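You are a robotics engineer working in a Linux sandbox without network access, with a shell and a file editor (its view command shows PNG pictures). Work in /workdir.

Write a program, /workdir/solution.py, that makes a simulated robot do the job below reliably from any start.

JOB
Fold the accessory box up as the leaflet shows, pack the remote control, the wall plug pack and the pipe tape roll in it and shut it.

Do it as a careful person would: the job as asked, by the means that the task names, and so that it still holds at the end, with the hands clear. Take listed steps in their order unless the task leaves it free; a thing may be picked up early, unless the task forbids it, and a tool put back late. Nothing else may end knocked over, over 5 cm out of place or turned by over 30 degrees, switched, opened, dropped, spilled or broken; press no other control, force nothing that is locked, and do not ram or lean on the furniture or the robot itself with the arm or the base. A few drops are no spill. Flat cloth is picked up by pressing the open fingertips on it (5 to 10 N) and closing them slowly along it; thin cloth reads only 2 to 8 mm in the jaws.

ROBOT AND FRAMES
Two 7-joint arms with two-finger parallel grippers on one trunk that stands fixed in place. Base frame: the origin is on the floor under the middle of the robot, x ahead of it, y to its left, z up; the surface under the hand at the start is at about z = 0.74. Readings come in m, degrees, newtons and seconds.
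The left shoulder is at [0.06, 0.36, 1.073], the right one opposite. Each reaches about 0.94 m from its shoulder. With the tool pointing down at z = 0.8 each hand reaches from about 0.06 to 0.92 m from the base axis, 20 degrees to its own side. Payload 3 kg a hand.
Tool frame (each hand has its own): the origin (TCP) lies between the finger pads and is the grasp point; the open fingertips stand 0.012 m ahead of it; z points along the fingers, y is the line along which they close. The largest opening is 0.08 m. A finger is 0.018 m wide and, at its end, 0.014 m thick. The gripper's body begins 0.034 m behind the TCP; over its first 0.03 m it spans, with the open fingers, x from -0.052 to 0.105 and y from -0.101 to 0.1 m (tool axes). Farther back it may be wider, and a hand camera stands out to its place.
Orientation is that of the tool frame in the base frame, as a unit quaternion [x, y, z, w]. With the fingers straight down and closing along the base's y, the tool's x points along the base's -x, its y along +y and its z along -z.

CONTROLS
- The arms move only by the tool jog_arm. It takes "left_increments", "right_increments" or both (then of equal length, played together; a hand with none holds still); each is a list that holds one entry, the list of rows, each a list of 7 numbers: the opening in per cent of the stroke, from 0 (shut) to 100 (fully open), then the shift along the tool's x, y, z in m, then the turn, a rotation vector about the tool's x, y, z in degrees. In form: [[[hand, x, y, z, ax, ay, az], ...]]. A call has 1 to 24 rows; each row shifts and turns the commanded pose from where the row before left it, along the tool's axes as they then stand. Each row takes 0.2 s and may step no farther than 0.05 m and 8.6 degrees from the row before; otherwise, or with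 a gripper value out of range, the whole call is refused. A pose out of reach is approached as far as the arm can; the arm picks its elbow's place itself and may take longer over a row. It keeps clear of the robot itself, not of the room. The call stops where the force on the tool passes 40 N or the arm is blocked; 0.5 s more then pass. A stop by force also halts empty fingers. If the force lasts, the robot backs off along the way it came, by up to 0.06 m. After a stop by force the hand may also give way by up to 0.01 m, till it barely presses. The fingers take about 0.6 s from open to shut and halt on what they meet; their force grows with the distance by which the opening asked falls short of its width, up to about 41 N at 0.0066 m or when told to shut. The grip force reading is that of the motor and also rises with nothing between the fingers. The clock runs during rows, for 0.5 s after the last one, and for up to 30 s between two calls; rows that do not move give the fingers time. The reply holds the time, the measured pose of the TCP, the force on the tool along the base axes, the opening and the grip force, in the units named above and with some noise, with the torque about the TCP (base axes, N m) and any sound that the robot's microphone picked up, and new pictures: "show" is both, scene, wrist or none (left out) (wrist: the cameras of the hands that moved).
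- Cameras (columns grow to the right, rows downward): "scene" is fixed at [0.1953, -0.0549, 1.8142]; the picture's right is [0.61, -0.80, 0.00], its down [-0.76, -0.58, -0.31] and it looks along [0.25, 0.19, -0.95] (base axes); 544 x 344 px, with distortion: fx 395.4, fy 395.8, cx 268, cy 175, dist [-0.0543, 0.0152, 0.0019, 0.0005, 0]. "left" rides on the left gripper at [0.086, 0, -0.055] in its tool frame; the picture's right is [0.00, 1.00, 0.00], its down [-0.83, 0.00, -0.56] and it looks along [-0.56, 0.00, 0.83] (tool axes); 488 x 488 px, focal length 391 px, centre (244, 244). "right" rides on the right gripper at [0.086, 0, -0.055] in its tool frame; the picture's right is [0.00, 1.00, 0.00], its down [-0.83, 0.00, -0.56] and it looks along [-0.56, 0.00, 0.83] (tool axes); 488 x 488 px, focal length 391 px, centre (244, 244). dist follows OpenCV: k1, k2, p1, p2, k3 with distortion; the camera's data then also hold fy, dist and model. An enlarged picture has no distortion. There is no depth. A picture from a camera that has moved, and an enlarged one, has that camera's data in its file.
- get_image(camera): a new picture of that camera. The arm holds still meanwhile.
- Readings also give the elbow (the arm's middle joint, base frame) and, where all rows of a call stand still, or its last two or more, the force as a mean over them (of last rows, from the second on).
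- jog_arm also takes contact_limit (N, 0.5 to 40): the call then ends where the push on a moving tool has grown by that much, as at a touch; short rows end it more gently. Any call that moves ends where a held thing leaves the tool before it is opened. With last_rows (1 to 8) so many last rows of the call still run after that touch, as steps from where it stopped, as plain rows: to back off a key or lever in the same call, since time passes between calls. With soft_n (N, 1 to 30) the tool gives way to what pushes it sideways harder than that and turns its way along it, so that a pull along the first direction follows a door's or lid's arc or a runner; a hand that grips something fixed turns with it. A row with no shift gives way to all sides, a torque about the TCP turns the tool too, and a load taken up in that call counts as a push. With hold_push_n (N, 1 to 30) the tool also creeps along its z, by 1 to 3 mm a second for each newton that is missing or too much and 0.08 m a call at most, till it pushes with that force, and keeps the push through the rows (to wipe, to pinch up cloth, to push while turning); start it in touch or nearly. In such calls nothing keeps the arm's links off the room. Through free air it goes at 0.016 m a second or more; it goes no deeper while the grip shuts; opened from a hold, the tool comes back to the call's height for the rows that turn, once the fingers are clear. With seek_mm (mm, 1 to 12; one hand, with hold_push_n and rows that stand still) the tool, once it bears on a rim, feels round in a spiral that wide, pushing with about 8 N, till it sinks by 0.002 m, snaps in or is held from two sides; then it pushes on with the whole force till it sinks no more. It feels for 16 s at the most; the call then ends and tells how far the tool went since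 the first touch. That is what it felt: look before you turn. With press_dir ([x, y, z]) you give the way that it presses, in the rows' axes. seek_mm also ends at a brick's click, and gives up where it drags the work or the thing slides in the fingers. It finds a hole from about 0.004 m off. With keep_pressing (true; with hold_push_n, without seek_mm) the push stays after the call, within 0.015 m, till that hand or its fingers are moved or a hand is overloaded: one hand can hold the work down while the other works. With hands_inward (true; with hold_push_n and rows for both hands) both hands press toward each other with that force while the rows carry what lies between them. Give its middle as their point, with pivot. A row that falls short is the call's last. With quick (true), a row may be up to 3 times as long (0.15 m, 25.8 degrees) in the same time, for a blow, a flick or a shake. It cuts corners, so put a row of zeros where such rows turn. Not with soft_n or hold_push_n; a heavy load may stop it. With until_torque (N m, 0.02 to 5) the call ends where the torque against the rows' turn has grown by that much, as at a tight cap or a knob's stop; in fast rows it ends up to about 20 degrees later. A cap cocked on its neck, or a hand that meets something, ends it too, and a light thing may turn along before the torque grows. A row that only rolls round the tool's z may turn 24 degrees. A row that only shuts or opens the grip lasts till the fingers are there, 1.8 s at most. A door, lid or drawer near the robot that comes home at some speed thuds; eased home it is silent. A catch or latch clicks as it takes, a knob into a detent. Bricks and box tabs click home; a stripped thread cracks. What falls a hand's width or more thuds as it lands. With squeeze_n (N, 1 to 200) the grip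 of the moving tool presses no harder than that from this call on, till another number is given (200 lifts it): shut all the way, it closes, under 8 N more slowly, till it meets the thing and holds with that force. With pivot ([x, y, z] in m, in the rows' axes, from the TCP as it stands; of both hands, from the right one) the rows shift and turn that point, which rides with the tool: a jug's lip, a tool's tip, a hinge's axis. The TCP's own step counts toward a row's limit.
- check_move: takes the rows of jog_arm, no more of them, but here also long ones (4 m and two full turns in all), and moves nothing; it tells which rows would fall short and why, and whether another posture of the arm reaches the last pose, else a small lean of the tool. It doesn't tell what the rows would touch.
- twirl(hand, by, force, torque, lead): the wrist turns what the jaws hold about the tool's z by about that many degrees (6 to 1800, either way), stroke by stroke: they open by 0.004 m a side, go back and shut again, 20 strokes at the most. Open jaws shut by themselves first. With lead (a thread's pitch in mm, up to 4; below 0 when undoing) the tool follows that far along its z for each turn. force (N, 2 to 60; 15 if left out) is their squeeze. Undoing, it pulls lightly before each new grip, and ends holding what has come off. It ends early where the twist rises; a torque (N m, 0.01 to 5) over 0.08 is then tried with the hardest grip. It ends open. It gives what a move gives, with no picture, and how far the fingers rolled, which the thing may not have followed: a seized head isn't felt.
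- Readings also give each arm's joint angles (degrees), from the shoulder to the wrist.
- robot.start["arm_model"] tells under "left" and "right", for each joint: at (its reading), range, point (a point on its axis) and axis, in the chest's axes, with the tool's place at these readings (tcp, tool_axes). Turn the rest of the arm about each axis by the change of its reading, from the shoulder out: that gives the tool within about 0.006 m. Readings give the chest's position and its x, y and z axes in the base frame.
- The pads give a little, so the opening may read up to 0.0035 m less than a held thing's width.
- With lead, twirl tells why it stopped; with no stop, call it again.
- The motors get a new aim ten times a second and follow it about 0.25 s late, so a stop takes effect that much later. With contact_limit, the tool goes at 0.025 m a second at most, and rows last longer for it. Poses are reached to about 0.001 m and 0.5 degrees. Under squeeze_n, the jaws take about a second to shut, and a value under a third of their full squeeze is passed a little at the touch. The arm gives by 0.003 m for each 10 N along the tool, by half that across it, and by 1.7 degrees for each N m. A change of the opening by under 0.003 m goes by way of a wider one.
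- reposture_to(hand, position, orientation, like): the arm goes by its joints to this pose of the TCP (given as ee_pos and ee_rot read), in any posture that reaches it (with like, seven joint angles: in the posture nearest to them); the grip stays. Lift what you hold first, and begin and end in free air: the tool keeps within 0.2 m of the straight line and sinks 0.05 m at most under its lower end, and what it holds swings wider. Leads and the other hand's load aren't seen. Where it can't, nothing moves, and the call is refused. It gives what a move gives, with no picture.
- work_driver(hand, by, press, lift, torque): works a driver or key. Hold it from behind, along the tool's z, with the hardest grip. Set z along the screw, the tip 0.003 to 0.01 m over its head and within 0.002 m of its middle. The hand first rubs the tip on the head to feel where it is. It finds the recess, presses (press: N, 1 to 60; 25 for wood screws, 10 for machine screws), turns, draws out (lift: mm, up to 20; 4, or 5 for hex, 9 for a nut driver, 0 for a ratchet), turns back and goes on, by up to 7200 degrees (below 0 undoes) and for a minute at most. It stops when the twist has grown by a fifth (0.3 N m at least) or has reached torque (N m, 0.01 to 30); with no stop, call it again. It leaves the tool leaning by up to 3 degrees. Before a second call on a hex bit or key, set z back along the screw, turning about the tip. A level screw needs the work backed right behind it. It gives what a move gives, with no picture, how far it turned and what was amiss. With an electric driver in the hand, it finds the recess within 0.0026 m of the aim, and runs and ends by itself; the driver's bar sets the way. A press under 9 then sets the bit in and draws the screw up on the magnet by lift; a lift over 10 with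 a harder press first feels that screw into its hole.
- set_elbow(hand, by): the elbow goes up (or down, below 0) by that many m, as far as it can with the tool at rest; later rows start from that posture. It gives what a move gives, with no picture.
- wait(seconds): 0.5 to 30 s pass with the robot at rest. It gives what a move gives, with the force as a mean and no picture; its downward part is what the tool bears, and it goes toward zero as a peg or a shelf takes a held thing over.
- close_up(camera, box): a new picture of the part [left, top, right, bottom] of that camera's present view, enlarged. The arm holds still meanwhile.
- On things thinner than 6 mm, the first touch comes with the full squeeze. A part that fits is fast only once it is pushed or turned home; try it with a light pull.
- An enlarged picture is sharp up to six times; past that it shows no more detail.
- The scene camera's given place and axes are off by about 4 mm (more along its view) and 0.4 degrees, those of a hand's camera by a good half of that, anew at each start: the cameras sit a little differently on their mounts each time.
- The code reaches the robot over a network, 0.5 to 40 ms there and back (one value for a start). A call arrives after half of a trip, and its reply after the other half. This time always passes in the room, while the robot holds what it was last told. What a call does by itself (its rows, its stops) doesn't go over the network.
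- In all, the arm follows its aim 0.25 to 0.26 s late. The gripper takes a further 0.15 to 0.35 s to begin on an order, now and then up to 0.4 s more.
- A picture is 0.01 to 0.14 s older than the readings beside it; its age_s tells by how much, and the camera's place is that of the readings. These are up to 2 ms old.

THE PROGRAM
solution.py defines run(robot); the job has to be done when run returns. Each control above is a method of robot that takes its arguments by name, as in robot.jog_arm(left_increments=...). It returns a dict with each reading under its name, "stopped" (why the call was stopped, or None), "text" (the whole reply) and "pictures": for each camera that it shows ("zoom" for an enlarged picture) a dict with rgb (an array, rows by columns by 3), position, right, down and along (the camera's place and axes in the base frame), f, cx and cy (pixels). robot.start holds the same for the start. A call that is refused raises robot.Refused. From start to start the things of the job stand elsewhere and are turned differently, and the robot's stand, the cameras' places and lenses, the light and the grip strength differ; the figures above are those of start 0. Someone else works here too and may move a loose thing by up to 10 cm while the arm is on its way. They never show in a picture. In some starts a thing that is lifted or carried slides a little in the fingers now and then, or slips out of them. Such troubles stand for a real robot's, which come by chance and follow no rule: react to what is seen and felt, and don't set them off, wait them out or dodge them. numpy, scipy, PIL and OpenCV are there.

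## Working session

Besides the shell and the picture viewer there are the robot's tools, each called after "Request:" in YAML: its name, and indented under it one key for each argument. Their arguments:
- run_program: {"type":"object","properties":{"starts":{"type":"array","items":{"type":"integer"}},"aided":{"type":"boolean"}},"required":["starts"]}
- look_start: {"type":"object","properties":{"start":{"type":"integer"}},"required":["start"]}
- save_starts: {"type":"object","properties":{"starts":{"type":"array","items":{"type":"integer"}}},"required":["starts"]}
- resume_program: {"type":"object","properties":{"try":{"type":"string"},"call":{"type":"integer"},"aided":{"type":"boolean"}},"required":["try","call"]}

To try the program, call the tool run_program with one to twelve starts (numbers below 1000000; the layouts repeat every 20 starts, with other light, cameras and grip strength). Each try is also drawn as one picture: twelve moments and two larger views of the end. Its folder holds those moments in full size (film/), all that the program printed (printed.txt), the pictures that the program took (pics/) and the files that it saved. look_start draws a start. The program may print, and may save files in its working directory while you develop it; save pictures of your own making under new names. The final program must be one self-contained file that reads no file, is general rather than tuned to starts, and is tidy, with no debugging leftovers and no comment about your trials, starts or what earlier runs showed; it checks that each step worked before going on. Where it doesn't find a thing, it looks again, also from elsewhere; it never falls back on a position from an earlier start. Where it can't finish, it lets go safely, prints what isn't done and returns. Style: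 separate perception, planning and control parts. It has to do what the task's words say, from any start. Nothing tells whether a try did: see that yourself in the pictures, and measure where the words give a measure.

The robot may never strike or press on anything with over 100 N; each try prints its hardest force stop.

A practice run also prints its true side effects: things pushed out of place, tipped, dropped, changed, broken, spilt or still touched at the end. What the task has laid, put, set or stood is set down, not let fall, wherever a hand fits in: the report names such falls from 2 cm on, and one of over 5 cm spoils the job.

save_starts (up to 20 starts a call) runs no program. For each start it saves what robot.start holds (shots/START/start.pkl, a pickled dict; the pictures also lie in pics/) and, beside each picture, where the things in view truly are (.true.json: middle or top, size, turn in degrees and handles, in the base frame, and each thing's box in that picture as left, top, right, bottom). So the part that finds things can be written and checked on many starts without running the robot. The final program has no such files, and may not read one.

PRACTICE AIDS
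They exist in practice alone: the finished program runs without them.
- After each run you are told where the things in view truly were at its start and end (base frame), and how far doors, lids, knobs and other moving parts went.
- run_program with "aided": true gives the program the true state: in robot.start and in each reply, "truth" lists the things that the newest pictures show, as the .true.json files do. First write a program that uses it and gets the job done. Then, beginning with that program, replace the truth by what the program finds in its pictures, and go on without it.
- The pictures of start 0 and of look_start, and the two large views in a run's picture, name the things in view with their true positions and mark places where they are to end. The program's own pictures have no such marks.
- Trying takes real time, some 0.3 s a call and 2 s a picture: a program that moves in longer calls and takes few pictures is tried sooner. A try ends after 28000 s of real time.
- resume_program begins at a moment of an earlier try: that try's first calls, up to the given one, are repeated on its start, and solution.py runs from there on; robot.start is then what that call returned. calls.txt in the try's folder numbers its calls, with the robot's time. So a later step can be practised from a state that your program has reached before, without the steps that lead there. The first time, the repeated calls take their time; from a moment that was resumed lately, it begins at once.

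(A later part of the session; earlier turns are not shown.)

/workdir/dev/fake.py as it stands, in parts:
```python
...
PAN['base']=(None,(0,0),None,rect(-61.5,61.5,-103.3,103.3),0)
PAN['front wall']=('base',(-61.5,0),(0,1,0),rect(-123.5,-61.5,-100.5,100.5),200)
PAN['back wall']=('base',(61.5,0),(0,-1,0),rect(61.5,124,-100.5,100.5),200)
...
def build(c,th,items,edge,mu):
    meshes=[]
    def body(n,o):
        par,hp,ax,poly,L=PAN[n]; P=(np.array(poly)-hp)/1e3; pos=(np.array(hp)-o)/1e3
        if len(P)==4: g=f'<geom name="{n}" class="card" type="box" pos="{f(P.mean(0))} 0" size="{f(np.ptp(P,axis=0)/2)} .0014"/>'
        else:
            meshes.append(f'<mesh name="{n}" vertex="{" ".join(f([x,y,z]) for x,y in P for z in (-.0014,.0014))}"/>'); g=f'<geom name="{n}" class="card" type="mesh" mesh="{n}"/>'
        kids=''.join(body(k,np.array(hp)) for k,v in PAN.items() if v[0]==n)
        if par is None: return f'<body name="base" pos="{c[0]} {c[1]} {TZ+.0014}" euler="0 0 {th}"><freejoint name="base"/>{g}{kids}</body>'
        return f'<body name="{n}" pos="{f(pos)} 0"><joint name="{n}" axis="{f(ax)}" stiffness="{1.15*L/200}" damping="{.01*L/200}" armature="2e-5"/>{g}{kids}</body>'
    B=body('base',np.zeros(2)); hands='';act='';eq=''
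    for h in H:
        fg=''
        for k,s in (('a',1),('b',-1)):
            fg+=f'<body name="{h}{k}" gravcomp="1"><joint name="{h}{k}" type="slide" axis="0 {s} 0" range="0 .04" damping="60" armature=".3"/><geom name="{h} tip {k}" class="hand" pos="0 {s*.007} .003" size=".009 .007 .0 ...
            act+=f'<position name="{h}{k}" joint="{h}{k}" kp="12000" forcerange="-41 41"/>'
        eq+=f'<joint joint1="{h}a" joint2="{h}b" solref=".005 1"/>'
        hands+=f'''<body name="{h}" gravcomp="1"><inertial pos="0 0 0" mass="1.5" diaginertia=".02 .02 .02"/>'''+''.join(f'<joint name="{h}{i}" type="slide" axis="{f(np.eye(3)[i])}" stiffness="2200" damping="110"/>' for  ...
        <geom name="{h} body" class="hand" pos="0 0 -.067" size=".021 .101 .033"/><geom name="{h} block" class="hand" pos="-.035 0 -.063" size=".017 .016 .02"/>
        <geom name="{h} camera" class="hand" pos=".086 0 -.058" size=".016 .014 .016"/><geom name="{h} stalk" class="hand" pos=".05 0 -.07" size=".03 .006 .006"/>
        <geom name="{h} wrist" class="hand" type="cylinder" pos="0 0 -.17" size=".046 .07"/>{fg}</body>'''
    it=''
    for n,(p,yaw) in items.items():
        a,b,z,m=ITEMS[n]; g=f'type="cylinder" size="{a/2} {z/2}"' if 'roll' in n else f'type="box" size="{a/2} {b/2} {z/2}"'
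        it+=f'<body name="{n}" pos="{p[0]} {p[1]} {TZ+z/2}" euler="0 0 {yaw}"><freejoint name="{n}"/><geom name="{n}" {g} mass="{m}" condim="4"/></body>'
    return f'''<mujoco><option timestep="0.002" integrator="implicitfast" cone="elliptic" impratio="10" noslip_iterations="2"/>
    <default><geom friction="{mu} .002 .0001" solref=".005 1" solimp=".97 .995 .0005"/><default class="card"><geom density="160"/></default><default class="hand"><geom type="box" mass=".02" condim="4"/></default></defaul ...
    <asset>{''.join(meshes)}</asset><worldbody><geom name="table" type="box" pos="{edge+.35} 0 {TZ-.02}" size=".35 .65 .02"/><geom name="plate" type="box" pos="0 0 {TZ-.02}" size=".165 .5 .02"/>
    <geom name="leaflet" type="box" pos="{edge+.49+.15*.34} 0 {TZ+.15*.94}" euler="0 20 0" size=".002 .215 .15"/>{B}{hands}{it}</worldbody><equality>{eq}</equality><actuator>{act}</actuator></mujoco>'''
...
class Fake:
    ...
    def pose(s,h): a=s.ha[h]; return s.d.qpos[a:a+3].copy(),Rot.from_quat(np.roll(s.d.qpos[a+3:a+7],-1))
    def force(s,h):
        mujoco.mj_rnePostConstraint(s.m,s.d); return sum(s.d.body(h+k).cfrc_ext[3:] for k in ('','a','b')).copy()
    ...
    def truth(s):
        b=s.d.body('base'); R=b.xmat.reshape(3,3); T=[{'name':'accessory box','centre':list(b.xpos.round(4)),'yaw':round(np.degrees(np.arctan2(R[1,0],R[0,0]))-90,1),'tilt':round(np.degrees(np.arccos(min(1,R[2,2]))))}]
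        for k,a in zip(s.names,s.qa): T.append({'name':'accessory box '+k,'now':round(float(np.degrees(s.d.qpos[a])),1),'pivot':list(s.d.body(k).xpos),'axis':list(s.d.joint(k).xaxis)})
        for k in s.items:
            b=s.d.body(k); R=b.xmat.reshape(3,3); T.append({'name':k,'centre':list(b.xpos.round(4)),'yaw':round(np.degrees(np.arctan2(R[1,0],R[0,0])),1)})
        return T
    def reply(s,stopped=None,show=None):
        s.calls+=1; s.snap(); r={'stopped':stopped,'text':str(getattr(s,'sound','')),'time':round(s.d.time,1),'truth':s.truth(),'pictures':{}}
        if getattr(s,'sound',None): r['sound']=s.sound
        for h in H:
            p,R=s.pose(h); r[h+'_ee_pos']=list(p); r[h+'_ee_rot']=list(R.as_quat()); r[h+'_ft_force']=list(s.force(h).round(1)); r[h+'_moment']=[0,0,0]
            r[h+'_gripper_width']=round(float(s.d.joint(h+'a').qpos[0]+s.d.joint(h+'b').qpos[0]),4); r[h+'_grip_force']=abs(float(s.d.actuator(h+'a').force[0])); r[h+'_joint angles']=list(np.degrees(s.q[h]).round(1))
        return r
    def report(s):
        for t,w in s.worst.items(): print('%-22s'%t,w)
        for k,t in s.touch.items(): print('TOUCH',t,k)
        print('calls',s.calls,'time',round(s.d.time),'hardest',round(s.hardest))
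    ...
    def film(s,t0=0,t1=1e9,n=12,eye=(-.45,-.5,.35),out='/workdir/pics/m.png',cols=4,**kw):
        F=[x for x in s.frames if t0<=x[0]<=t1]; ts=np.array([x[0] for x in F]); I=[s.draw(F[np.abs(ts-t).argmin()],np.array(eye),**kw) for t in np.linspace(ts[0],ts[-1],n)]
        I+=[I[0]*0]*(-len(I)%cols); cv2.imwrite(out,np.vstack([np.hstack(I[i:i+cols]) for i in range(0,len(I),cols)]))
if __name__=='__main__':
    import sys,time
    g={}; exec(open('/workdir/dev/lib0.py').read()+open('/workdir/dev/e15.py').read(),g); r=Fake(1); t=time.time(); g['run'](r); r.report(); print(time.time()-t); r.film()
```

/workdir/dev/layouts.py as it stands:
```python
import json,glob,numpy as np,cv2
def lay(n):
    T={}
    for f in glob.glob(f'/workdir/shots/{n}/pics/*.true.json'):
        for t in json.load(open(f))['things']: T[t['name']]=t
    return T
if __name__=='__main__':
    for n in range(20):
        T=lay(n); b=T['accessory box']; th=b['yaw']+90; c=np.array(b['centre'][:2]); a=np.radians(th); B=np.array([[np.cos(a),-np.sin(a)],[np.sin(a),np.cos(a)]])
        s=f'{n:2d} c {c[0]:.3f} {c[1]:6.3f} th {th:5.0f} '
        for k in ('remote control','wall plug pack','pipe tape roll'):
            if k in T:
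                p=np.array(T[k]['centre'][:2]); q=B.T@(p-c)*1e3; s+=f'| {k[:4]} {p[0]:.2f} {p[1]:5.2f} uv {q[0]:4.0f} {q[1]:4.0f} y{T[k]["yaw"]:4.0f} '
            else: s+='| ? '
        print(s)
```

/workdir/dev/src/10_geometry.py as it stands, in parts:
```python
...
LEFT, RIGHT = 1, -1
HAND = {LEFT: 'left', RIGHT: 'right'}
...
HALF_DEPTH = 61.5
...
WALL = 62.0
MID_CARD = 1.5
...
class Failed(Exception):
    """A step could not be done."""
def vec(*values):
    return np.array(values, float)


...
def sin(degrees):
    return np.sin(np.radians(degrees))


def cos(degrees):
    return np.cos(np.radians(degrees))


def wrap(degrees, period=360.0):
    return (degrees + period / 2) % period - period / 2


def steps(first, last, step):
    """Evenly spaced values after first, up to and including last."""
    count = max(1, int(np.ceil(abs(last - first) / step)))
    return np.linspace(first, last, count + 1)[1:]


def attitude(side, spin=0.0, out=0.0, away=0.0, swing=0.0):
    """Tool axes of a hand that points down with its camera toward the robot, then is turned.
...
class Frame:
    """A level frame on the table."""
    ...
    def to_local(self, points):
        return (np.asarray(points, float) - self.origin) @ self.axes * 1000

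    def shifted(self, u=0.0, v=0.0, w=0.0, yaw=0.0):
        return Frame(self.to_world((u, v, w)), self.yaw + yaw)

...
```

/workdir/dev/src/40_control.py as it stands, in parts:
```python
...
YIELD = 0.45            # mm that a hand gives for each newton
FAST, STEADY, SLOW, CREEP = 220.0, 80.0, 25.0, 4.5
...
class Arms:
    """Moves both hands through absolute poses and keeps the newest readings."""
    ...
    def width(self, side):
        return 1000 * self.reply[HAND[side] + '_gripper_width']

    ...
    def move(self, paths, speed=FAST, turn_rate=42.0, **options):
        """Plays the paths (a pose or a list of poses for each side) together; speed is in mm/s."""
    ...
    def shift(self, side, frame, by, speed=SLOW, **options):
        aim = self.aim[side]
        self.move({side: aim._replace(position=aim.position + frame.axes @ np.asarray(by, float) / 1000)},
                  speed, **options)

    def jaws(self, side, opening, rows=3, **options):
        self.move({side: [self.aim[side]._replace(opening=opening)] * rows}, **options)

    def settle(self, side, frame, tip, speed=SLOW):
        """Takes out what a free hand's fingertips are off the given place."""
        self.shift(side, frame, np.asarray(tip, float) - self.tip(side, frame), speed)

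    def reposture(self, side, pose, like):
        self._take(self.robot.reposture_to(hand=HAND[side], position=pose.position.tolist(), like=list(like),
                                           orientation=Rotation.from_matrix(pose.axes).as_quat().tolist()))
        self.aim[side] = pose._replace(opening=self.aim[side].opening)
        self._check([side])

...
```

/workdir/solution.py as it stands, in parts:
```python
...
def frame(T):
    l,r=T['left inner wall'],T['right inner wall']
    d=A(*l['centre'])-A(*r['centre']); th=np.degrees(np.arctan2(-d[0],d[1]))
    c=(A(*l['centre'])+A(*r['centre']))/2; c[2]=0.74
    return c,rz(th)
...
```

```bash
cd /workdir/dev; cat > src/20_truth.py <<'EOF'
class Eyes:
    """DEV stub: answers from the aided truth."""

    def __init__(self, arms):
        self.arms = arms
        self.known = {}
        self.table = 0.74

    def things(self):
        t = self.arms.reply.get('truth') or []
        if isinstance(t, dict):
            t = t.get('things', t)
        now = {x['name'].replace('accessory box ', ''): x for x in t}
        self.known.update(now)
        return now

    def box(self):
        T = self.things()
        b = self.known['accessory box']
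        yaw = b['yaw'] + 90
        for name, extra in (('left outer wall', 0), ('right outer wall', 180), ('back wall', 90), ('front wall', -90)):
            if name in T:
                yaw = np.degrees(np.arctan2(T[name]['axis'][1], T[name]['axis'][0])) + extra
                break
        return Frame([*b['centre'][:2], self.table], wrap(yaw))

    def angle(self, name):
        self.things()
        return self.known[name]['now']

    def log(self, tag, frame, *sides):
        T = self.things()
        short = lambda k: ''.join(w[0] for w in k.split())
        b = T.get('accessory box')
        text = f"{self.arms.reply['time']:6.1f} {tag}"
        if b:
            text += ' box ' + str(np.round(frame.to_local(b['centre'])).astype(int).tolist()) + f" y{wrap(self.box().yaw - frame.yaw):.1f}" + (f" t{b['tilt']}" if b['tilt'] else '')
        text += ' ' + ' '.join(f"{short(k)}={v['now']:.0f}" for k, v in sorted(T.items()) if 'now' in v and abs(v['now']) > 1.5)
        for s in sides:
            text += f" | {HAND[s][0]} {np.round(self.arms.tip(s, frame), 1).tolist()} F{np.round(self.arms.force(s, frame)).astype(int).tolist()} o{self.arms.width(s):.1f}"
        print(text)


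EOF
cat > src/50_fold.py <<'EOF'
# ======================================================================================================
# The job
# ======================================================================================================

def upright_posture(spin):
    return [20, 15, 10, 135, -5, 30, 40 - spin]


class Job:
    def __init__(self, robot):
        self.arms = Arms(robot)
        self.eyes = Eyes(self.arms)
        self.box = None

    def tag(self, name):
        self.arms.robot.tag = name if hasattr(self.arms.robot, 'frames') else None

    def log(self, tag, *sides):
        self.eyes.log(tag, self.box, *sides)

    def standby(self, side, spin=0.0, opening=None):
        return Frame((0.47, 0, self.eyes.table), 0).pose((0, side * 340, 260), attitude(side, spin), opening)

    def bear(self, side, wanted, along=(1, 1, 1), within=2.5):
        """Shifts a hand that is in touch till the force on it is the wanted one."""
        for _ in range(6):
            missing = (np.asarray(wanted, float) - self.arms.force(side, self.box)) * along
            if np.linalg.norm(missing) < within:
                return
            self.arms.shift(side, self.box, np.clip(-0.9 * YIELD * missing, -8, 8), speed=10)
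        raise Failed(f'the {HAND[side]} hand finds no hold')

    def pin(self, side, wanted):
        """Sets fingertips that hover 3 mm over the card down on it and loads them."""
        self.arms.shift(side, self.box, (0, 0, -4.5), CREEP)
        self.bear(side, wanted)

    # -- front wall ------------------------------------------------------------------------------------

    def lift_front_wall(self, side):
        arms, other, v = self.arms, -side, side * 30.0
        box = self.box
        lifting = attitude(side, away=2)
        pinning = attitude(other, spin=-90, out=40, swing=30)
        self.tag('lift')
        arms.reposture(other, box.pose((40, other * 150, 200), pinning), [15, 20, 10, 120, 40, 60, 90])
        arms.move({side: box.pose((-138, v, 60), lifting, 0), other: box.pose((40, v, 60), pinning, 0)})
        arms.move({side: box.pose((-138, v, 5), lifting), other: box.pose((40, v, 12), pinning)}, STEADY)
        arms.settle(side, box, (-136, v, 2.0), 10)
        arms.settle(side, box, (-130.5, v, 1.0), CREEP)
        self.log('at edge', side, other)
        self.pin(other, (7, 0, 25))
        self.log('pinned', side, other)
        for _ in range(8):
            push = -arms.force(side, box)[0]
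            if push > 16:
                break
            arms.shift(side, box, (np.clip((17 - push) * YIELD, 0.3, 2 if push < 3 else 4), 0, 0), 2 if push < 3 else 5)
        self.log('loaded', side, other)
        self.box = box = box.shifted(u=arms.tip(side, box)[0] + HALF_DEPTH + WALL + 9)

        def edge(angle):
            return vec(-WALL * cos(angle) - sin(angle), 0, WALL * sin(angle) - cos(angle))
        reached = 0
        for angle in (8, 14, 20, 28, 37, 46, 55):
            inward = vec(cos(reached), 0, -sin(reached))
            push = -arms.force(side, box) @ inward
            arms.shift(side, box, edge(angle) - edge(reached) + inward * np.clip((17 - push) * 0.4, -2, 2), 10)
            reached = angle
            self.log(f'arc {angle}', side, other)
            if -arms.force(side, box)[0] < 1.5:
                raise Failed('the front wall slipped off the finger')
        arms.move({side: [box.pose((-HALF_DEPTH - WALL * cos(a) - 10.5, v, 47), lifting) for a in (62, 75)]
                   + [box.pose((-66, v, 47), attitude(side, out=12))]}, 20)
        self.log('pushed', side, other)
        arms.move({side: box.pose((-110, v, 50), lifting)}, STEADY)
        arms.shift(other, box, arms.force(other, box) * YIELD + (0, 0, 3), 15)
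        arms.move({side: box.pose((-120, side * 60, 130), lifting), other: box.pose((60, other * 120, 160), pinning)})
        self.log('front up')

    def holding(self, side, v, lean=0.0, out=0.0, crease=(-HALF_DEPTH, MID_CARD), reach=20.0, opening=None):
        """The pose of a hand that has the front wall in its jaws, the wall leaning away from the robot."""
        tip = (crease[0] + reach * sin(lean), v, crease[1] + reach * cos(lean))
        return self.box.pose(tip, attitude(side, spin=90, out=out, away=lean), opening)

    def grip_front_wall(self, side, v, angle):
        arms, box = self.arms, self.box
        self.tag('grip')
        slant = -HALF_DEPTH - 42 * cos(angle)
        gap = 3 + 40 * abs(cos(angle))
        axes = attitude(side, spin=90)
        arms.move({side: box.pose((slant, v, 110), axes, gap + 30)})
        arms.move({side: box.pose((slant, v, 21.5), axes)}, STEADY)
        arms.jaws(side, gap + 3, rows=2)
        arms.move({side: [box.pose((slant + (-HALF_DEPTH - slant) * k, v, 21.5), axes, gap * (1 - k))
                          for k in (0.25, 0.5, 0.75, 1, 1, 1)]})
        self.log('gripped', side)

    # -- back wall -------------------------------------------------------------------------------------

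    def fold_back_wall(self, side, v, final=122.0):
        arms, box, other = self.arms, self.box, -side
        pinning = attitude(other, spin=180, away=20)
        self.tag('back pin')
        arms.reposture(other, box.pose((150, other * 160, 200), pinning), upright_posture(180))
        arms.move({other: [box.pose((114, other * 80, 60), pinning, 0)]})
        arms.move({other: [box.pose((114, other * 80, 9), pinning)]}, STEADY)
        self.pin(other, (0, 0, 16))
        self.log('pinned', side, other)

        def swung(angle, lean, short=0.0):
            radius = 2 * HALF_DEPTH - short
            return self.holding(side, v, lean, crease=(HALF_DEPTH - radius * cos(angle), MID_CARD + radius * sin(angle)))
        self.tag('back swing')
        arms.move({side: [swung(a, 0) for a in steps(0, 50, 5)]}, 60)
        self.log('50', side, other)
        arms.move({side: [swung(a, max(0, a - 90), np.interp(a, (70, 100), (0, 5))) for a in steps(50, 100, 5)]}, 60)
        self.log('100', side, other)
        arms.shift(other, box, arms.force(other, box) * YIELD + (0, 0, 3), 15)
        self.log('unpinned', side, other)
        arms.move({other: [box.pose((150, other * 80, 40), pinning), box.pose((200, other * 200, 120), pinning),
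                           box.pose((200, other * 330, 200), pinning)]})
        self.tag('back over')
        arms.move({side: [swung(a, a - 90, 5) for a in steps(100, final, 4)]}, 40)
        self.log('over', side)
        arms.move({side: [swung(a, np.interp(a, (0, 60, final), (0, 0, final - 90)), 0) for a in steps(final, 0, 6)]}, STEADY)
        self.log('returned', side)

    def overfold_front_wall(self, side, v, lean=32.0):
        arms = self.arms
        self.tag('front over')
        arms.jaws(side, 12, rows=2)
        arms.move({side: [self.holding(side, v, reach=36), *[self.holding(side, v, reach=36, opening=0)] * 3]}, STEADY)
        self.log('regripped', side)
        arms.move({side: [self.holding(side, v, a, reach=36) for a in steps(0, lean, 4)]})
        self.log('over', side)
        arms.move({side: [self.holding(side, v, a, reach=36) for a in steps(lean, 0, 8)]})
        arms.jaws(side, 40)
        self.log('released', side)


def run(robot):
    job = Job(robot)
    job.box = job.eyes.box()
    side = RIGHT
    job.lift_front_wall(side)
    job.box = job.eyes.box()
    job.grip_front_wall(side, side * 70, job.eyes.angle('front wall'))
    job.fold_back_wall(side, side * 70)
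    job.overfold_front_wall(side, side * 70)
EOF
cat > mk.sh <<'EOF'
#!/bin/bash
cd /workdir; cat dev/src/10_geometry.py dev/src/20_truth.py dev/src/40_control.py dev/src/50_fold.py $1 > solution.py
EOF
chmod +x mk.sh; cat > t.py <<'EOF'
import sys,time,traceback,os; sys.path.insert(0,'/workdir/dev')
from fake import *
def load(extra=''):
    g={'__name__':'sol'}; exec(compile(''.join(open('/workdir/dev/src/'+f).read() for f in ('10_geometry.py','20_truth.py','40_control.py','50_fold.py'))+extra,'sol','exec'),g); return g
def go(r,fn):
    t=time.time()
    try: fn(r)
    except Exception as e: print('EXC',repr(e),[x.name for x in traceback.extract_tb(e.__traceback__)][-4:],traceback.extract_tb(e.__traceback__)[-1].lineno)
    r.report(); print('real',round(time.time()-t))
if __name__=='__main__':
    g=load(); r=Fake(int(sys.argv[1])); go(r,g['run']); r.film(n=16)
EOF
python3 t.py 1
```

```text
   7.8 at edge box [2, 0, 1] y0.1  | r [-130.6, -30.0, 1.0] F[0, 0, 0] o-0.0 | l [40.0, -30.0, 12.0] F[0, 0, 0] o-0.0
  11.7 pinned box [1, 0, 1] y0.1  | r [-131.1, -30.0, 1.0] F[-1, 0, 0] o-0.0 | l [39.4, -30.0, 8.4] F[6, 0, 24] o-0.0
  15.2 loaded box [1, 0, 1] y0.1  | r [-131.3, -30.1, 1.1] F[-17, 0, 0] o-0.0 | l [39.1, -30.0, 8.4] F[6, 0, 24] o-0.0
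  16.7 arc 8 box [0, 0, 1] y0.1 fw=8 | r [-131.8, -30.2, 9.4] F[-16, 0, -1] o-0.0 | l [38.0, -30.0, 8.4] F[6, 0, 24] o-0.0
  18.0 arc 14 box [0, 0, 1] y0.1 fw=14 | r [-130.5, -30.2, 15.6] F[-17, -1, -1] o-0.0 | l [38.1, -30.0, 8.4] F[6, 0, 24] o-0.0
  19.3 arc 20 box [0, 0, 1] y0.1 fw=20 | r [-128.4, -30.2, 22.6] F[-17, -1, 1] o-0.0 | l [38.2, -30.0, 8.4] F[6, 0, 24] o-0.0
  20.8 arc 28 box [0, 0, 1] y0.1 fw=30 | r [-124.3, -30.1, 31.7] F[-16, 0, 4] o-0.0 | l [38.2, -30.0, 8.4] F[6, 0, 24] o-0.0
  22.3 arc 37 box [0, 0, 1] y0.1 fw=40 | r [-118.0, -30.1, 41.0] F[-14, 0, 6] o-0.0 | l [38.0, -29.9, 8.4] F[6, 0, 24] o-0.0
  23.8 arc 46 box [0, 0, 1] y0.1 fw=50 | r [-110.3, -30.0, 49.0] F[-12, 0, 9] o-0.0 | l [37.9, -29.9, 8.4] F[6, 0, 24] o-0.0
  25.3 arc 55 box [0, 0, 1] y0.1 fw=61 | r [-101.3, -30.0, 55.3] F[-10, 0, 10] o-0.0 | l [37.7, -29.9, 8.4] F[5, 0, 24] o-0.0
EXC Stopped('force on the right tool passed its limit') ['run', 'lift_front_wall', 'move', '_check'] 225
lift                   {'gap': (0.041, 'hand', 'hand'), 'lim': (18, 'r4'), 'low': (0.052, 'll7'), 'side': 0.48, 'miss': 0}
calls 20 time 28 hardest 40
real 26
```

View /workdir/pics/m.png

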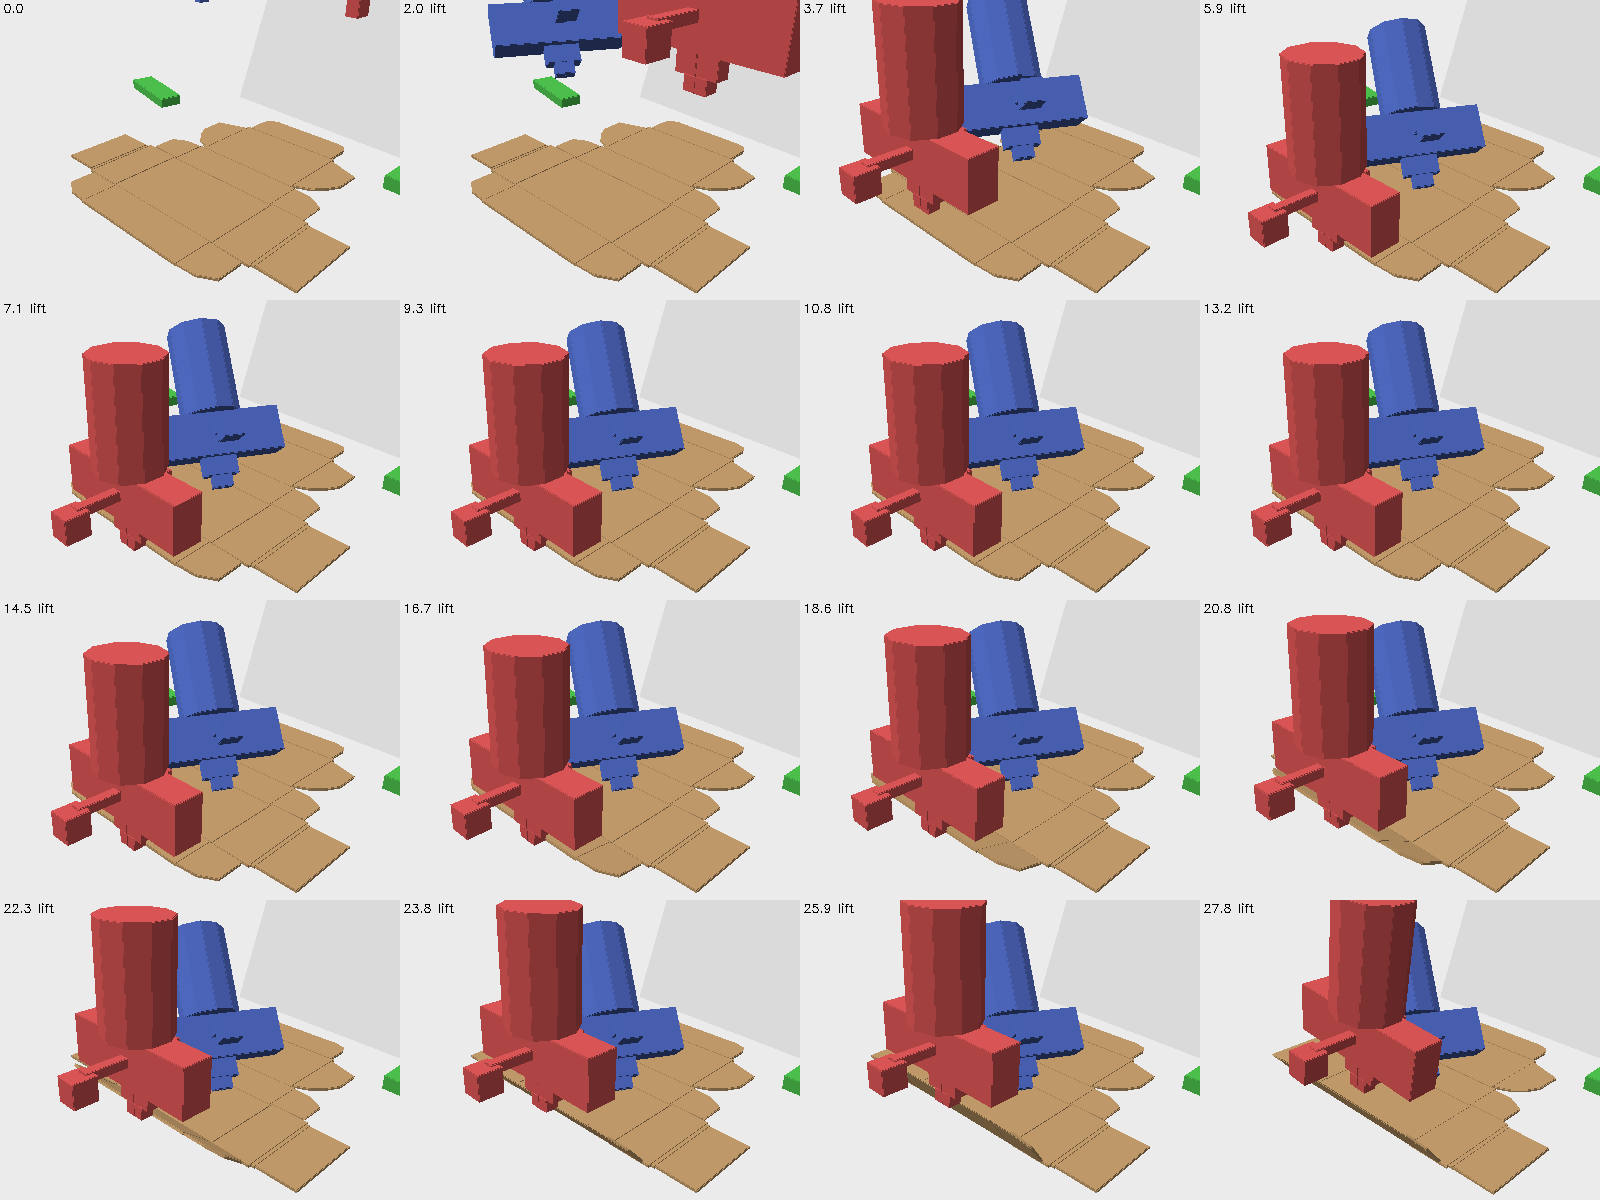

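```bash
cd /workdir/dev; sed -i 's/noslip_iterations="2"/noslip_iterations="0"/; s/impratio="10"/impratio="40" tolerance="1e-6"/' fake.py
python3 - <<'EOF'
p='/workdir/dev/src/50_fold.py'; s=open(p).read()
a=s.index("        arms.move({side: [box.pose((-HALF_DEPTH - WALL * cos(a) - 10.5, v, 47)"); b=s.index("        self.log('pushed'")
s=s[:a]+'''        arms.move({side: [box.pose((-138, v, 50), lifting), box.pose((-138, v, 10), lifting)]}, 50)
        self.log('backed', side, other)
        arms.move({side: [box.pose((-HALF_DEPTH - WALL * cos(a) - 10.5, v, WALL * sin(a) - 14), lifting)
                          for a in steps(20, 75, 5)] + [box.pose((-66, v, 47), attitude(side, out=12))]}, 30)
'''+s[b:]
s=s.replace("for angle in (8, 14, 20, 28, 37, 46, 55):","for angle in (8, 14, 20, 28, 37, 46, 54):")
open(p,'w').write(s)
EOF
cat > /tmp/c.py <<'EOF'
import sys; sys.path.insert(0,'/workdir/dev')
from t import *
g=load(); globals().update({k:v for k,v in g.items() if k[0]!='_' and k not in('Pose',)})
def fn(r):
    job=Job(r); job.box=job.eyes.box(); side=RIGHT
    job.arms.reposture(side,job.box.pose((-80,side*120,160),attitude(side,spin=90)),upright_posture(90))
    job.grip_front_wall(side, side * 70, job.eyes.angle('front wall'))
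    job.fold_back_wall(side, side * 70)
    job.overfold_front_wall(side, side * 70)
r=Fake(1,folds={'front wall':62},items=False); go(r,fn); r.film(n=16,eye=(-.1,-.7,.25))
EOF
python3 /tmp/c.py
```

```text
   7.2 gripped box [0, 0, 1] y0.0 fw=90 | r [-61.9, -70.0, 22.3] F[-1, 0, 2] o2.3
  16.7 pinned box [0, 0, 1] y0.0 fw=90 | r [-61.7, -70.0, 22.3] F[-1, 0, 2] o2.3 | l [114.0, 80.0, 5.7] F[0, 0, 14] o-0.0
  19.2 50 box [21, -1, 52] y1.1 t45 bw=38 fw=46 l=7 | r [-20.7, -72.0, 116.7] F[-7, -5, 2] o2.4 | l [115.6, 80.5, 5.8] F[3, 1, 14] o-0.0
  22.0 100 box [72, 0, 62] y-178.8 t97 bw=97 fw=4 | r [84.3, -70.0, 143.8] F[-2, 0, 14] o2.4 | l [115.3, 80.5, 5.7] F[3, 1, 14] o-0.0
  23.3 unpinned box [72, 0, 62] y-179.4 t97 bw=97 fw=4 | r [84.3, -70.2, 143.7] F[-2, 0, 14] o2.4 | l [115.3, 80.5, 8.6] F[0, 0, 0] o-0.0
  28.7 over box [95, 0, 55] y-179.6 t119 bw=119 fw=4 | r [136.5, -69.7, 125.9] F[4, 1, 16] o2.4
  33.4 returned box [0, 0, 2] y-0.1 bw=88 fw=89 | r [-61.8, -70.2, 22.3] F[-1, 0, 2] o2.3
  35.6 regripped box [0, 0, 10] y-0.0 t8 bw=87 fw=82 | r [-61.2, -70.0, 38.1] F[0, 0, 1] o2.3
  37.8 over box [8, 0, 9] y0.1 t7 bw=73 fw=114 l=-2 | r [-43.2, -70.0, 33.7] F[-2, 0, 4] o2.3
  40.2 released box [-1, 0, 1] y0.1 bw=88 fw=83 | r [-61.5, -70.0, 37.5] F[0, 0, 0] o40.0
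                       {'gap': (0.206, 'bulge', 'l7'), 'lim': (17, 'r4'), 'low': (0.246, 'rl7'), 'side': 0.48, 'miss': 0}
grip                   {'gap': (0.177, 'bulge', 'l7'), 'lim': (19, 'r4'), 'low': (0.108, 'rl7'), 'side': 0.48, 'miss': 0}
back pin               {'gap': (0.084, 'bulge', 'l6b'), 'lim': (27, 'r4'), 'low': (0.077, 'll7'), 'side': 0.48, 'miss': 0}
back swing             {'gap': (0.018, 'bulge', 'l7'), 'lim': (26, 'r4'), 'low': (0.077, 'll7'), 'side': 0.48, 'miss': 0}
back over              {'gap': (0.193, 'bulge', 'bulge'), 'lim': (26, 'r4'), 'low': (0.108, 'rl7'), 'side': 0.48, 'miss': 0}
front over             {'gap': (0.274, 'hand', 'l7'), 'lim': (26, 'r4'), 'low': (0.098, 'rl7'), 'side': 0.48, 'miss': 0}
TOUCH 36.8 ('front over', 'lid', 'right body')
calls 22 time 40 hardest 18
real 18
```

View /workdir/pics/m.png

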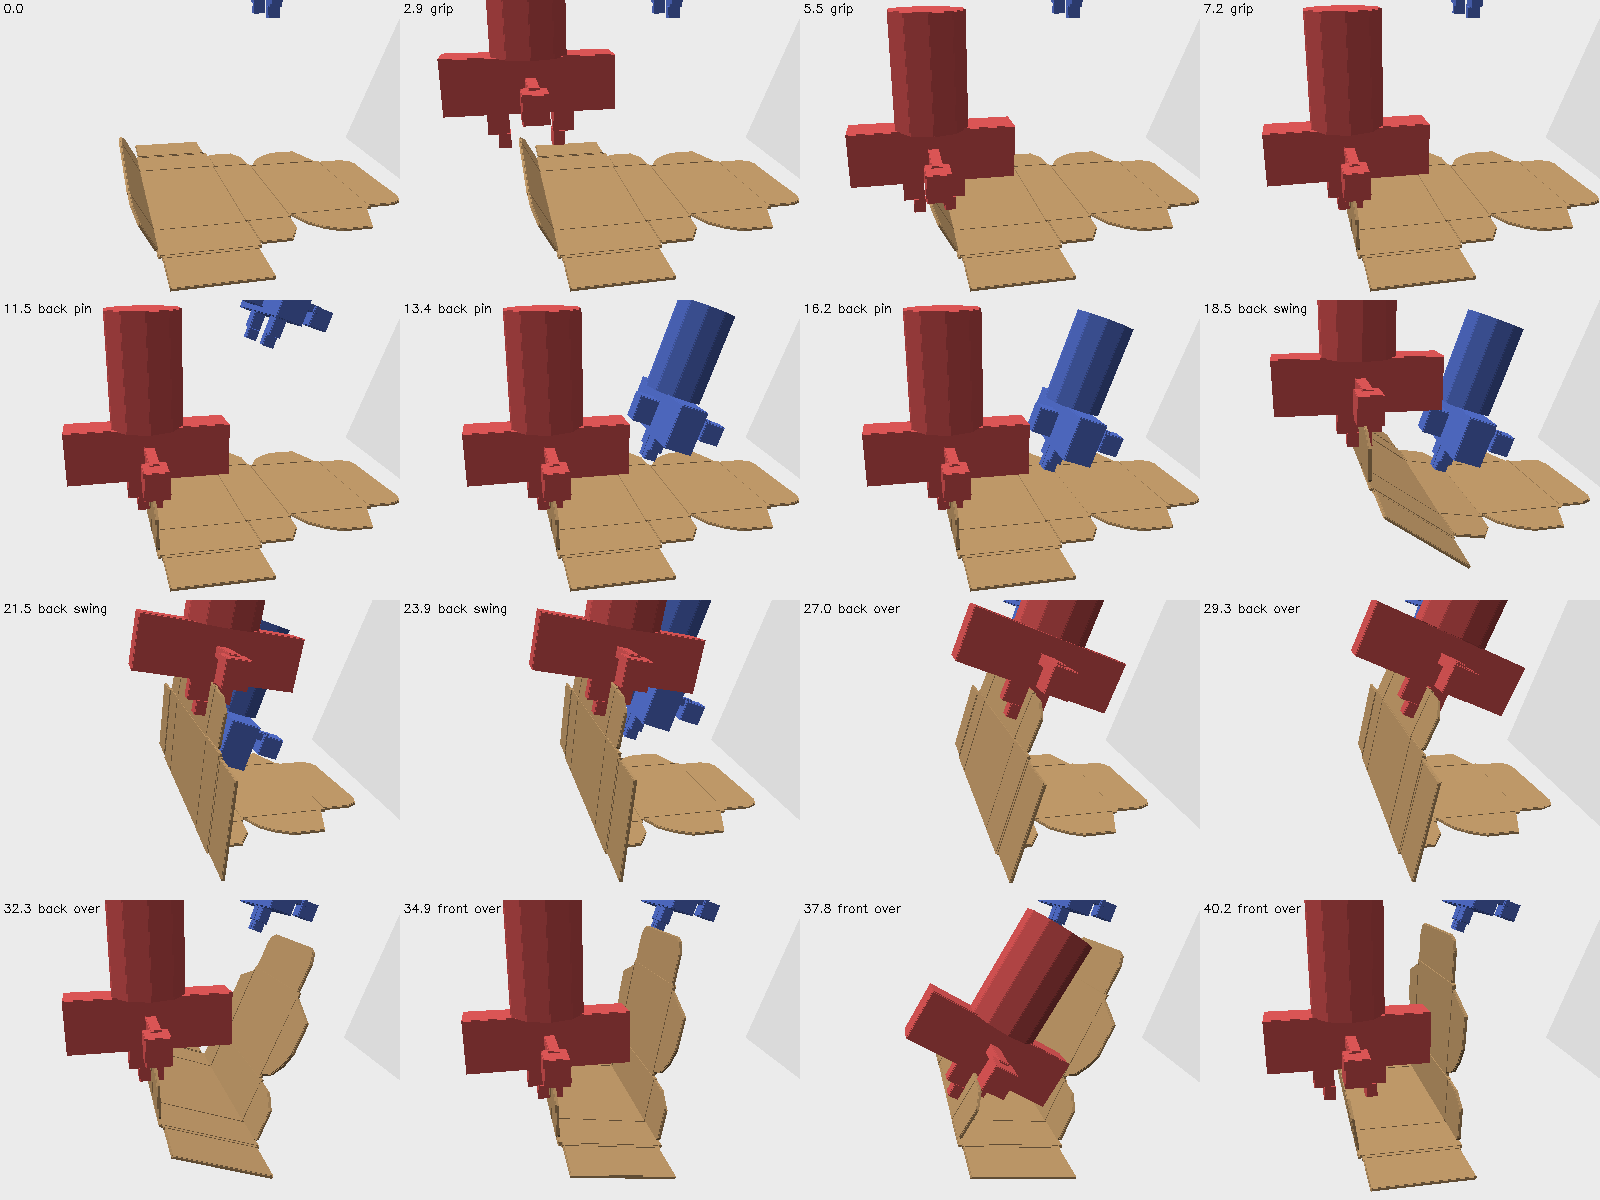

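```bash
cd /workdir/dev; python3 - <<'EOF'
p='/workdir/dev/src/50_fold.py'; s=open(p).read()
s=s.replace("reach=20.0","reach=26.0").replace("21.5","27.5").replace("slant = -HALF_DEPTH - 42 * cos(angle)","slant = -HALF_DEPTH - 45 * cos(angle)").replace("gap = 3 + 40 * abs(cos(angle))","gap = 3 + 34 * abs(cos(angle))")
s=s.replace("attitude(other, spin=180, away=20)","attitude(other, spin=180, away=20, out=12)").replace("(114, other * 80, 9)","(114, other * 80, 11.5)")
a=s.index("        arms.jaws(side, 12, rows=2)"); b=s.index("        self.log('released'")
s=s[:a]+'''        arms.move({side: [self.holding(side, v, a) for a in steps(0, 24, 4)]})
        self.log('24', side)
        arms.move({side: [self.holding(side, v, a) for a in steps(24, lean, 2)]})
        self.log('over', side)
        arms.move({side: [self.holding(side, v, a) for a in steps(lean, 0, 8)]})
        arms.jaws(side, 40)
'''+s[b:]
s=s.replace("side * 70","side * 78").replace("lean=32.0","lean=31.0")
s=s.replace("    job.box = job.eyes.box()\n    job.grip","    job.arms.move({-side: job.standby(-side)})\n    job.arms.reposture(side, job.box.pose((-80, side * 100, 150), attitude(side, spin=90)), upright_posture(90))\n    job.arms.jaws(side, 50, rows=1, show='both')\n    job.box = job.eyes.box()\n    job.grip")
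s=s.replace("job.arms.move({-side: job.standby(-side)})","job.arms.reposture(-side, job.standby(-side), upright_posture(0))")
s=s.replace('''        self.arms.robot.tag = name if hasattr(self.arms.robot, 'frames') else None''','''        if type(self.arms.robot).__name__ == 'Fake':
            self.arms.robot.tag = name''')
open(p,'w').write(s)
EOF
sed -i 's/side \* 70/side * 78/g' /tmp/c.py; python3 /tmp/c.py | cut -c1-170; ./mk.sh
```

```text
   7.2 gripped box [0, 0, 1] y0.0 fw=90 | r [-62.1, -78.0, 28.7] F[-1, 0, 3] o2.3
  16.8 pinned box [0, 0, 1] y0.1 fw=90 | r [-61.9, -78.0, 28.6] F[-1, 0, 2] o2.3 | l [114.0, 80.0, 8.3] F[0, 0, 14] o-0.0
  19.3 50 box [21, -2, 52] y1.0 t44 bw=37 fw=47 l=7 | r [-20.7, -79.9, 122.7] F[-7, -4, 2] o2.4 | l [115.4, 80.7, 8.4] F[3, 1, 15] o-0.0
  22.2 100 box [71, -1, 62] y-178.3 t96 bw=96 fw=5 | r [85.3, -78.2, 150.2] F[-2, 0, 15] o2.5 | l [115.1, 80.6, 8.2] F[2, 1, 14] o-0.0
  23.5 unpinned box [73, -1, 62] y-179.3 t96 bw=96 fw=6 | r [85.3, -78.4, 150.0] F[-2, -1, 15] o2.4 | l [115.0, 80.5, 11.2] F[0, 0, 0] o-0.0
  28.9 over box [96, 0, 56] y-179.5 t118 bw=118 fw=5 | r [140.1, -77.8, 132.0] F[5, 0, 18] o2.4
  33.6 returned box [0, -1, 2] y-0.1 bw=87 fw=89 | r [-61.8, -78.2, 28.3] F[-1, 0, 2] o2.4
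  35.3 24 box [0, 0, 2] y-0.1 bw=74 fw=113 l=-2 | r [-51.1, -78.2, 26.7] F[-1, 0, 3] o2.3
  36.6 over box [0, 0, 2] y-0.1 t1 bw=65 fw=119 l=-2 | r [-48.2, -78.2, 25.9] F[-1, 0, 5] o2.3
  39.0 released box [0, 0, 1] y-0.1 bw=87 fw=88 | r [-61.5, -78.0, 27.5] F[0, 0, 0] o40.0
                       {'gap': (0.206, 'bulge', 'l7'), 'lim': (17, 'r4'), 'low': (0.246, 'rl7'), 'side': 0.48, 'miss': 0}
grip                   {'gap': (0.184, 'bulge', 'l7'), 'lim': (18, 'r4'), 'low': (0.114, 'rl7'), 'side': 0.48, 'miss': 0}
back pin               {'gap': (0.103, 'hand', 'hand'), 'lim': (26, 'r4'), 'low': (0.077, 'll7'), 'side': 0.48, 'miss': 0}
back swing             {'gap': (0.054, 'bulge', 'l7'), 'lim': (25, 'r4'), 'low': (0.077, 'll7'), 'side': 0.49, 'miss': 0}
back over              {'gap': (0.237, 'bulge', 'bulge'), 'lim': (25, 'r4'), 'low': (0.114, 'rl7'), 'side': 0.49, 'miss': 0}
front over             {'gap': (0.306, 'hand', 'l7'), 'lim': (26, 'r4'), 'low': (0.091, 'rl7'), 'side': 0.49, 'miss': 0}
TOUCH 35.3 ('front over', 'lid', 'right body')
TOUCH 35.3 ('front over', 'right body', 'right lid wing')
calls 21 time 39 hardest 19
real 17
```

Request:
run_program:
  starts: [1]
  aided: true

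```text
start 1: the program crashed; ended at 82 s after 46 calls; force stops 1, the hardest at 40 N; side effects: kit box front is still touched; picture: runs/026_start1/film.png
truly, at the start (base frame, m): accessory box middle [0.458, -0.015, 0.741], turned -87.0 degrees; remote control middle [0.672, 0.346, 0.749], turned 169.0 degrees; accessory box inside top [0.462, -0.015, 0.743], turned -87.0 degrees; wall plug pack middle [0.729, -0.217, 0.751], turned 1.0 degrees; pipe tape roll middle [0.408, -0.331, 0.752], turned 105.0 degrees; accessory box left lid wing middle [0.638, 0.108, 0.741], turned to 0.0 degrees (shut 90.0, open 0.0); accessory box left back ear middle [0.544, 0.116, 0.741], turned to 0.0 degrees (shut 90.0, open 0.0); accessory box left inner wall middle [0.449, 0.189, 0.741], turned to 0.0 degrees (shut 90.0, open 0.0); accessory box left wall top middle [0.451, 0.155, 0.741], turned to 0.0 degrees (shut 90.0, open 0.0); accessory box left outer wall middle [0.452, 0.12, 0.741], turned to 0.0 degrees (shut 90.0, open 0.0); accessory box right inner wall middle [0.467, -0.219, 0.741], turned to 0.0 degrees (shut 90.0, open 0.0); accessory box lid middle [0.643, -0.007, 0.741], turned to -0.0 degrees (shut 90.0, open 0.0); accessory box right wall top middle [0.466, -0.185, 0.741], turned to 0.0 degrees (shut 90.0, open 0.0); accessory box back wall middle [0.551, -0.011, 0.741], turned to -0.0 degrees (shut 90.0, open 0.0); accessory box tuck flap middle [0.73, -0.003, 0.741], turned to -0.0 degrees (shut 90.0, open 0.0); accessory box right outer wall middle [0.464, -0.15, 0.741], turned to 0.0 degrees (shut 90.0, open 0.0)
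truly, at the end (base frame, m): accessory box middle [0.462, -0.014, 0.742], turned -87.0 degrees; remote control middle [0.672, 0.346, 0.749], turned 169.0 degrees; accessory box inside top [0.466, -0.014, 0.743], turned -87.0 degrees; wall plug pack middle [0.729, -0.217, 0.751], turned 1.0 degrees; accessory box right front ear middle [0.407, -0.144, 0.772], turned to 0.0 degrees (shut 90.0, open 0.0); accessory box front wall middle [0.4, -0.017, 0.773], turned to 88.2 degrees (shut 90.0, open 0.0); accessory box right outer wall middle [0.469, -0.149, 0.742], turned to 0.6 degrees (shut 90.0, open 0.0); accessory box right wall top middle [0.471, -0.183, 0.742], turned to 0.0 degrees (shut 90.0, open 0.0); accessory box right inner wall middle [0.473, -0.218, 0.743], turned to 0.0 degrees (shut 90.0, open 0.0); accessory box right back ear middle [0.558, -0.136, 0.754], turned to 0.1 degrees (shut 90.0, open 0.0); accessory box back wall middle [0.552, -0.009, 0.755], turned to 25.4 degrees (shut 90.0, open 0.0); accessory box left front ear middle [0.394, 0.11, 0.772], turned to -0.0 degrees (shut 90.0, open 0.0); accessory box left outer wall middle [0.456, 0.121, 0.742], turned to 0.2 degrees (shut 90.0, open 0.0); accessory box right lid wing middle [0.642, -0.12, 0.794], turned to 0.1 degrees (shut 90.0, open 0.0); accessory box lid middle [0.635, -0.005, 0.794], turned to -0.2 degrees (shut 90.0, open 0.0); accessory box left back ear middle [0.545, 0.118, 0.755], turned to 0.5 degrees (shut 90.0, open 0.0)
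truly, parts that move: accessory box left lid wing turns from 90 (shut) to 0 (open) degrees: 0 at the start, 0 to 0.8 on the way, 0.8 at the end; accessory box left back ear turns from 90 (shut) to 0 (open) degrees: 0 at the start, 0 to 0.8 on the way, 0.5 at the end; accessory box left inner wall turns from 90 (shut) to 0 (open) degrees: 0 at the start, 0 to 0 on the way, -0 at the end; accessory box left wall top turns from 90 (shut) to 0 (open) degrees: 0 at the start, 0 to 0 on the way, -0 at the end; accessory box left outer wall turns from 90 (shut) to 0 (open) degrees: 0 at the start, 0 to 2 on the way, 0.2 at the end; accessory box right inner wall turns from 90 (shut) to 0 (open) degrees: 0 at the start, 0 to 0 on the way, 0 at the end; accessory box lid turns from 90 (shut) to 0 (open) degrees: -0 at the start, -0.2 to 1.2 on the way, -0.2 at the end; accessory box right wall top turns from 90 (shut) to 0 (open) degrees: 0 at the start, 0 to 0 on the way, 0 at the end
 box [2, 0, 1] y0.6 fw=28 | r [-124.0, -30.1, 30.3] F[-18, 1, 4] o0.0 | l [39.0, -29.1, 8.7] F[11, -1, 22] o0.0
  27.0 arc 37 box [2, 0, 1] y0.6 fw=37 | r [-118.5, -30.3, 39.1] F[-18, -3, 8] o0.0 | l [39.0, -29.1, 8.7] F[11, -2, 21] o0.0
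  28.6 arc 46 box [2, 0, 1] y0.6 fw=48 | r [-110.9, -30.0, 48.0] F[-10, 0, 5] o0.0 | l [39.1, -29.1, 8.7] F[10, -2, 22] o0.0
  30.1 arc 54 box [2, 0, 1] y0.6 fw=57 | r [-102.6, -30.1, 54.3] F[-12, -2, 12] o0.0 | l [39.0, -29.1, 8.7] F[11, -2, 22] o0.0
  32.2 backed box [1, 0, 1] y0.6 fw=25 | r [-137.4, -29.5, 9.9] F[0, 0, 0] o0.0 | l [38.3, -29.0, 8.6] F[8, 0, 23] o0.0
  36.0 pushed box [1, 0, 1] y0.6 fw=94 | r [-67.7, -29.5, 46.8] F[-4, 1, 0] o0.0 | l [38.4, -29.1, 8.6] F[9, 0, 25] o0.0
  40.3 front up box [-3, 0, 1] y0.6 fw=44
  52.2 gripped box [28, 3, 2] y0.0 fw=57 | r [-61.3, -76.4, 36.5] F[-4, 0, 20] o12.9
  64.0 pinned box [28, 3, 1] y0.0 fw=58 | r [-60.6, -76.2, 36.6] F[-4, 0, 20] o12.5 | l [114.2, 80.2, 6.3] F[0, 0, 17] o0.0
  67.1 50 box [38, 2, 39] y-0.1 t35 bw=34 fw=50 | r [-16.5, -76.2, 119.7] F[7, 6, -7] o3.0 | l [113.4, 79.3, 7.0] F[-4, -2, 20] o0.0
  70.0 100 box [72, 0, 58] y2.8 t67 bw=66 fw=63 low=2 | r [84.6, -78.0, 149.2] F[-6, -2, 12] o10.1 | l [115.9, 81.1, 6.5] F[2, 0, 16] o0.0
  71.4 unpinned box [82, 1, 55] y3.0 t60 bw=60 fw=63 | r [84.9, -77.8, 147.1] F[-6, -2, 8] o8.2 | l [114.5, 81.8, 9.8] F[3, 0, 1] o0.0
  76.9 over box [157, 1, 43] y1.0 t42 bw=41 fw=80 | r [137.2, -77.7, 124.1] F[-1, 1, 2] o2.6
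Traceback (most recent call last):
  File "solution.py", line 413, in run
    job.fold_back_wall(side, side * 78)
    ~~~~~~~~~~~~~~~~~~^^^^^^^^^^^^^^^^^
  File "solution.py", line 388, in fold_back_wall
    arms.move({side: [swung(a, np.interp(a, (0, 60, final), (0, 0, final - 90)), 0) for a in steps(final, 0, 6)]}, STEADY)
    ~~~~~~~~~^^^^^^^^^^^^^^^^^^^^^^^^^^^^^^^^^^^^^^^^^^^^^^^^^^^^^^^^^^^^^^^^^^^^^^^^^^^^^^^^^^^^^^^^^^^^^^^^^^^^^^^^^^^^^
  File "solution.py", line 193, in move
    self._check(paths)
    ~~~~~~~~~~~^^^^^^^
  File "solution.py", line 225, in _check
    raise Stopped(self.reply['stopped'])
<run_path>.Stopped: stopped in row 21 (right hand): the force on the tool passed its limit at 40 N (the readings are from after the stop); the commanded pose is now the measured one
```

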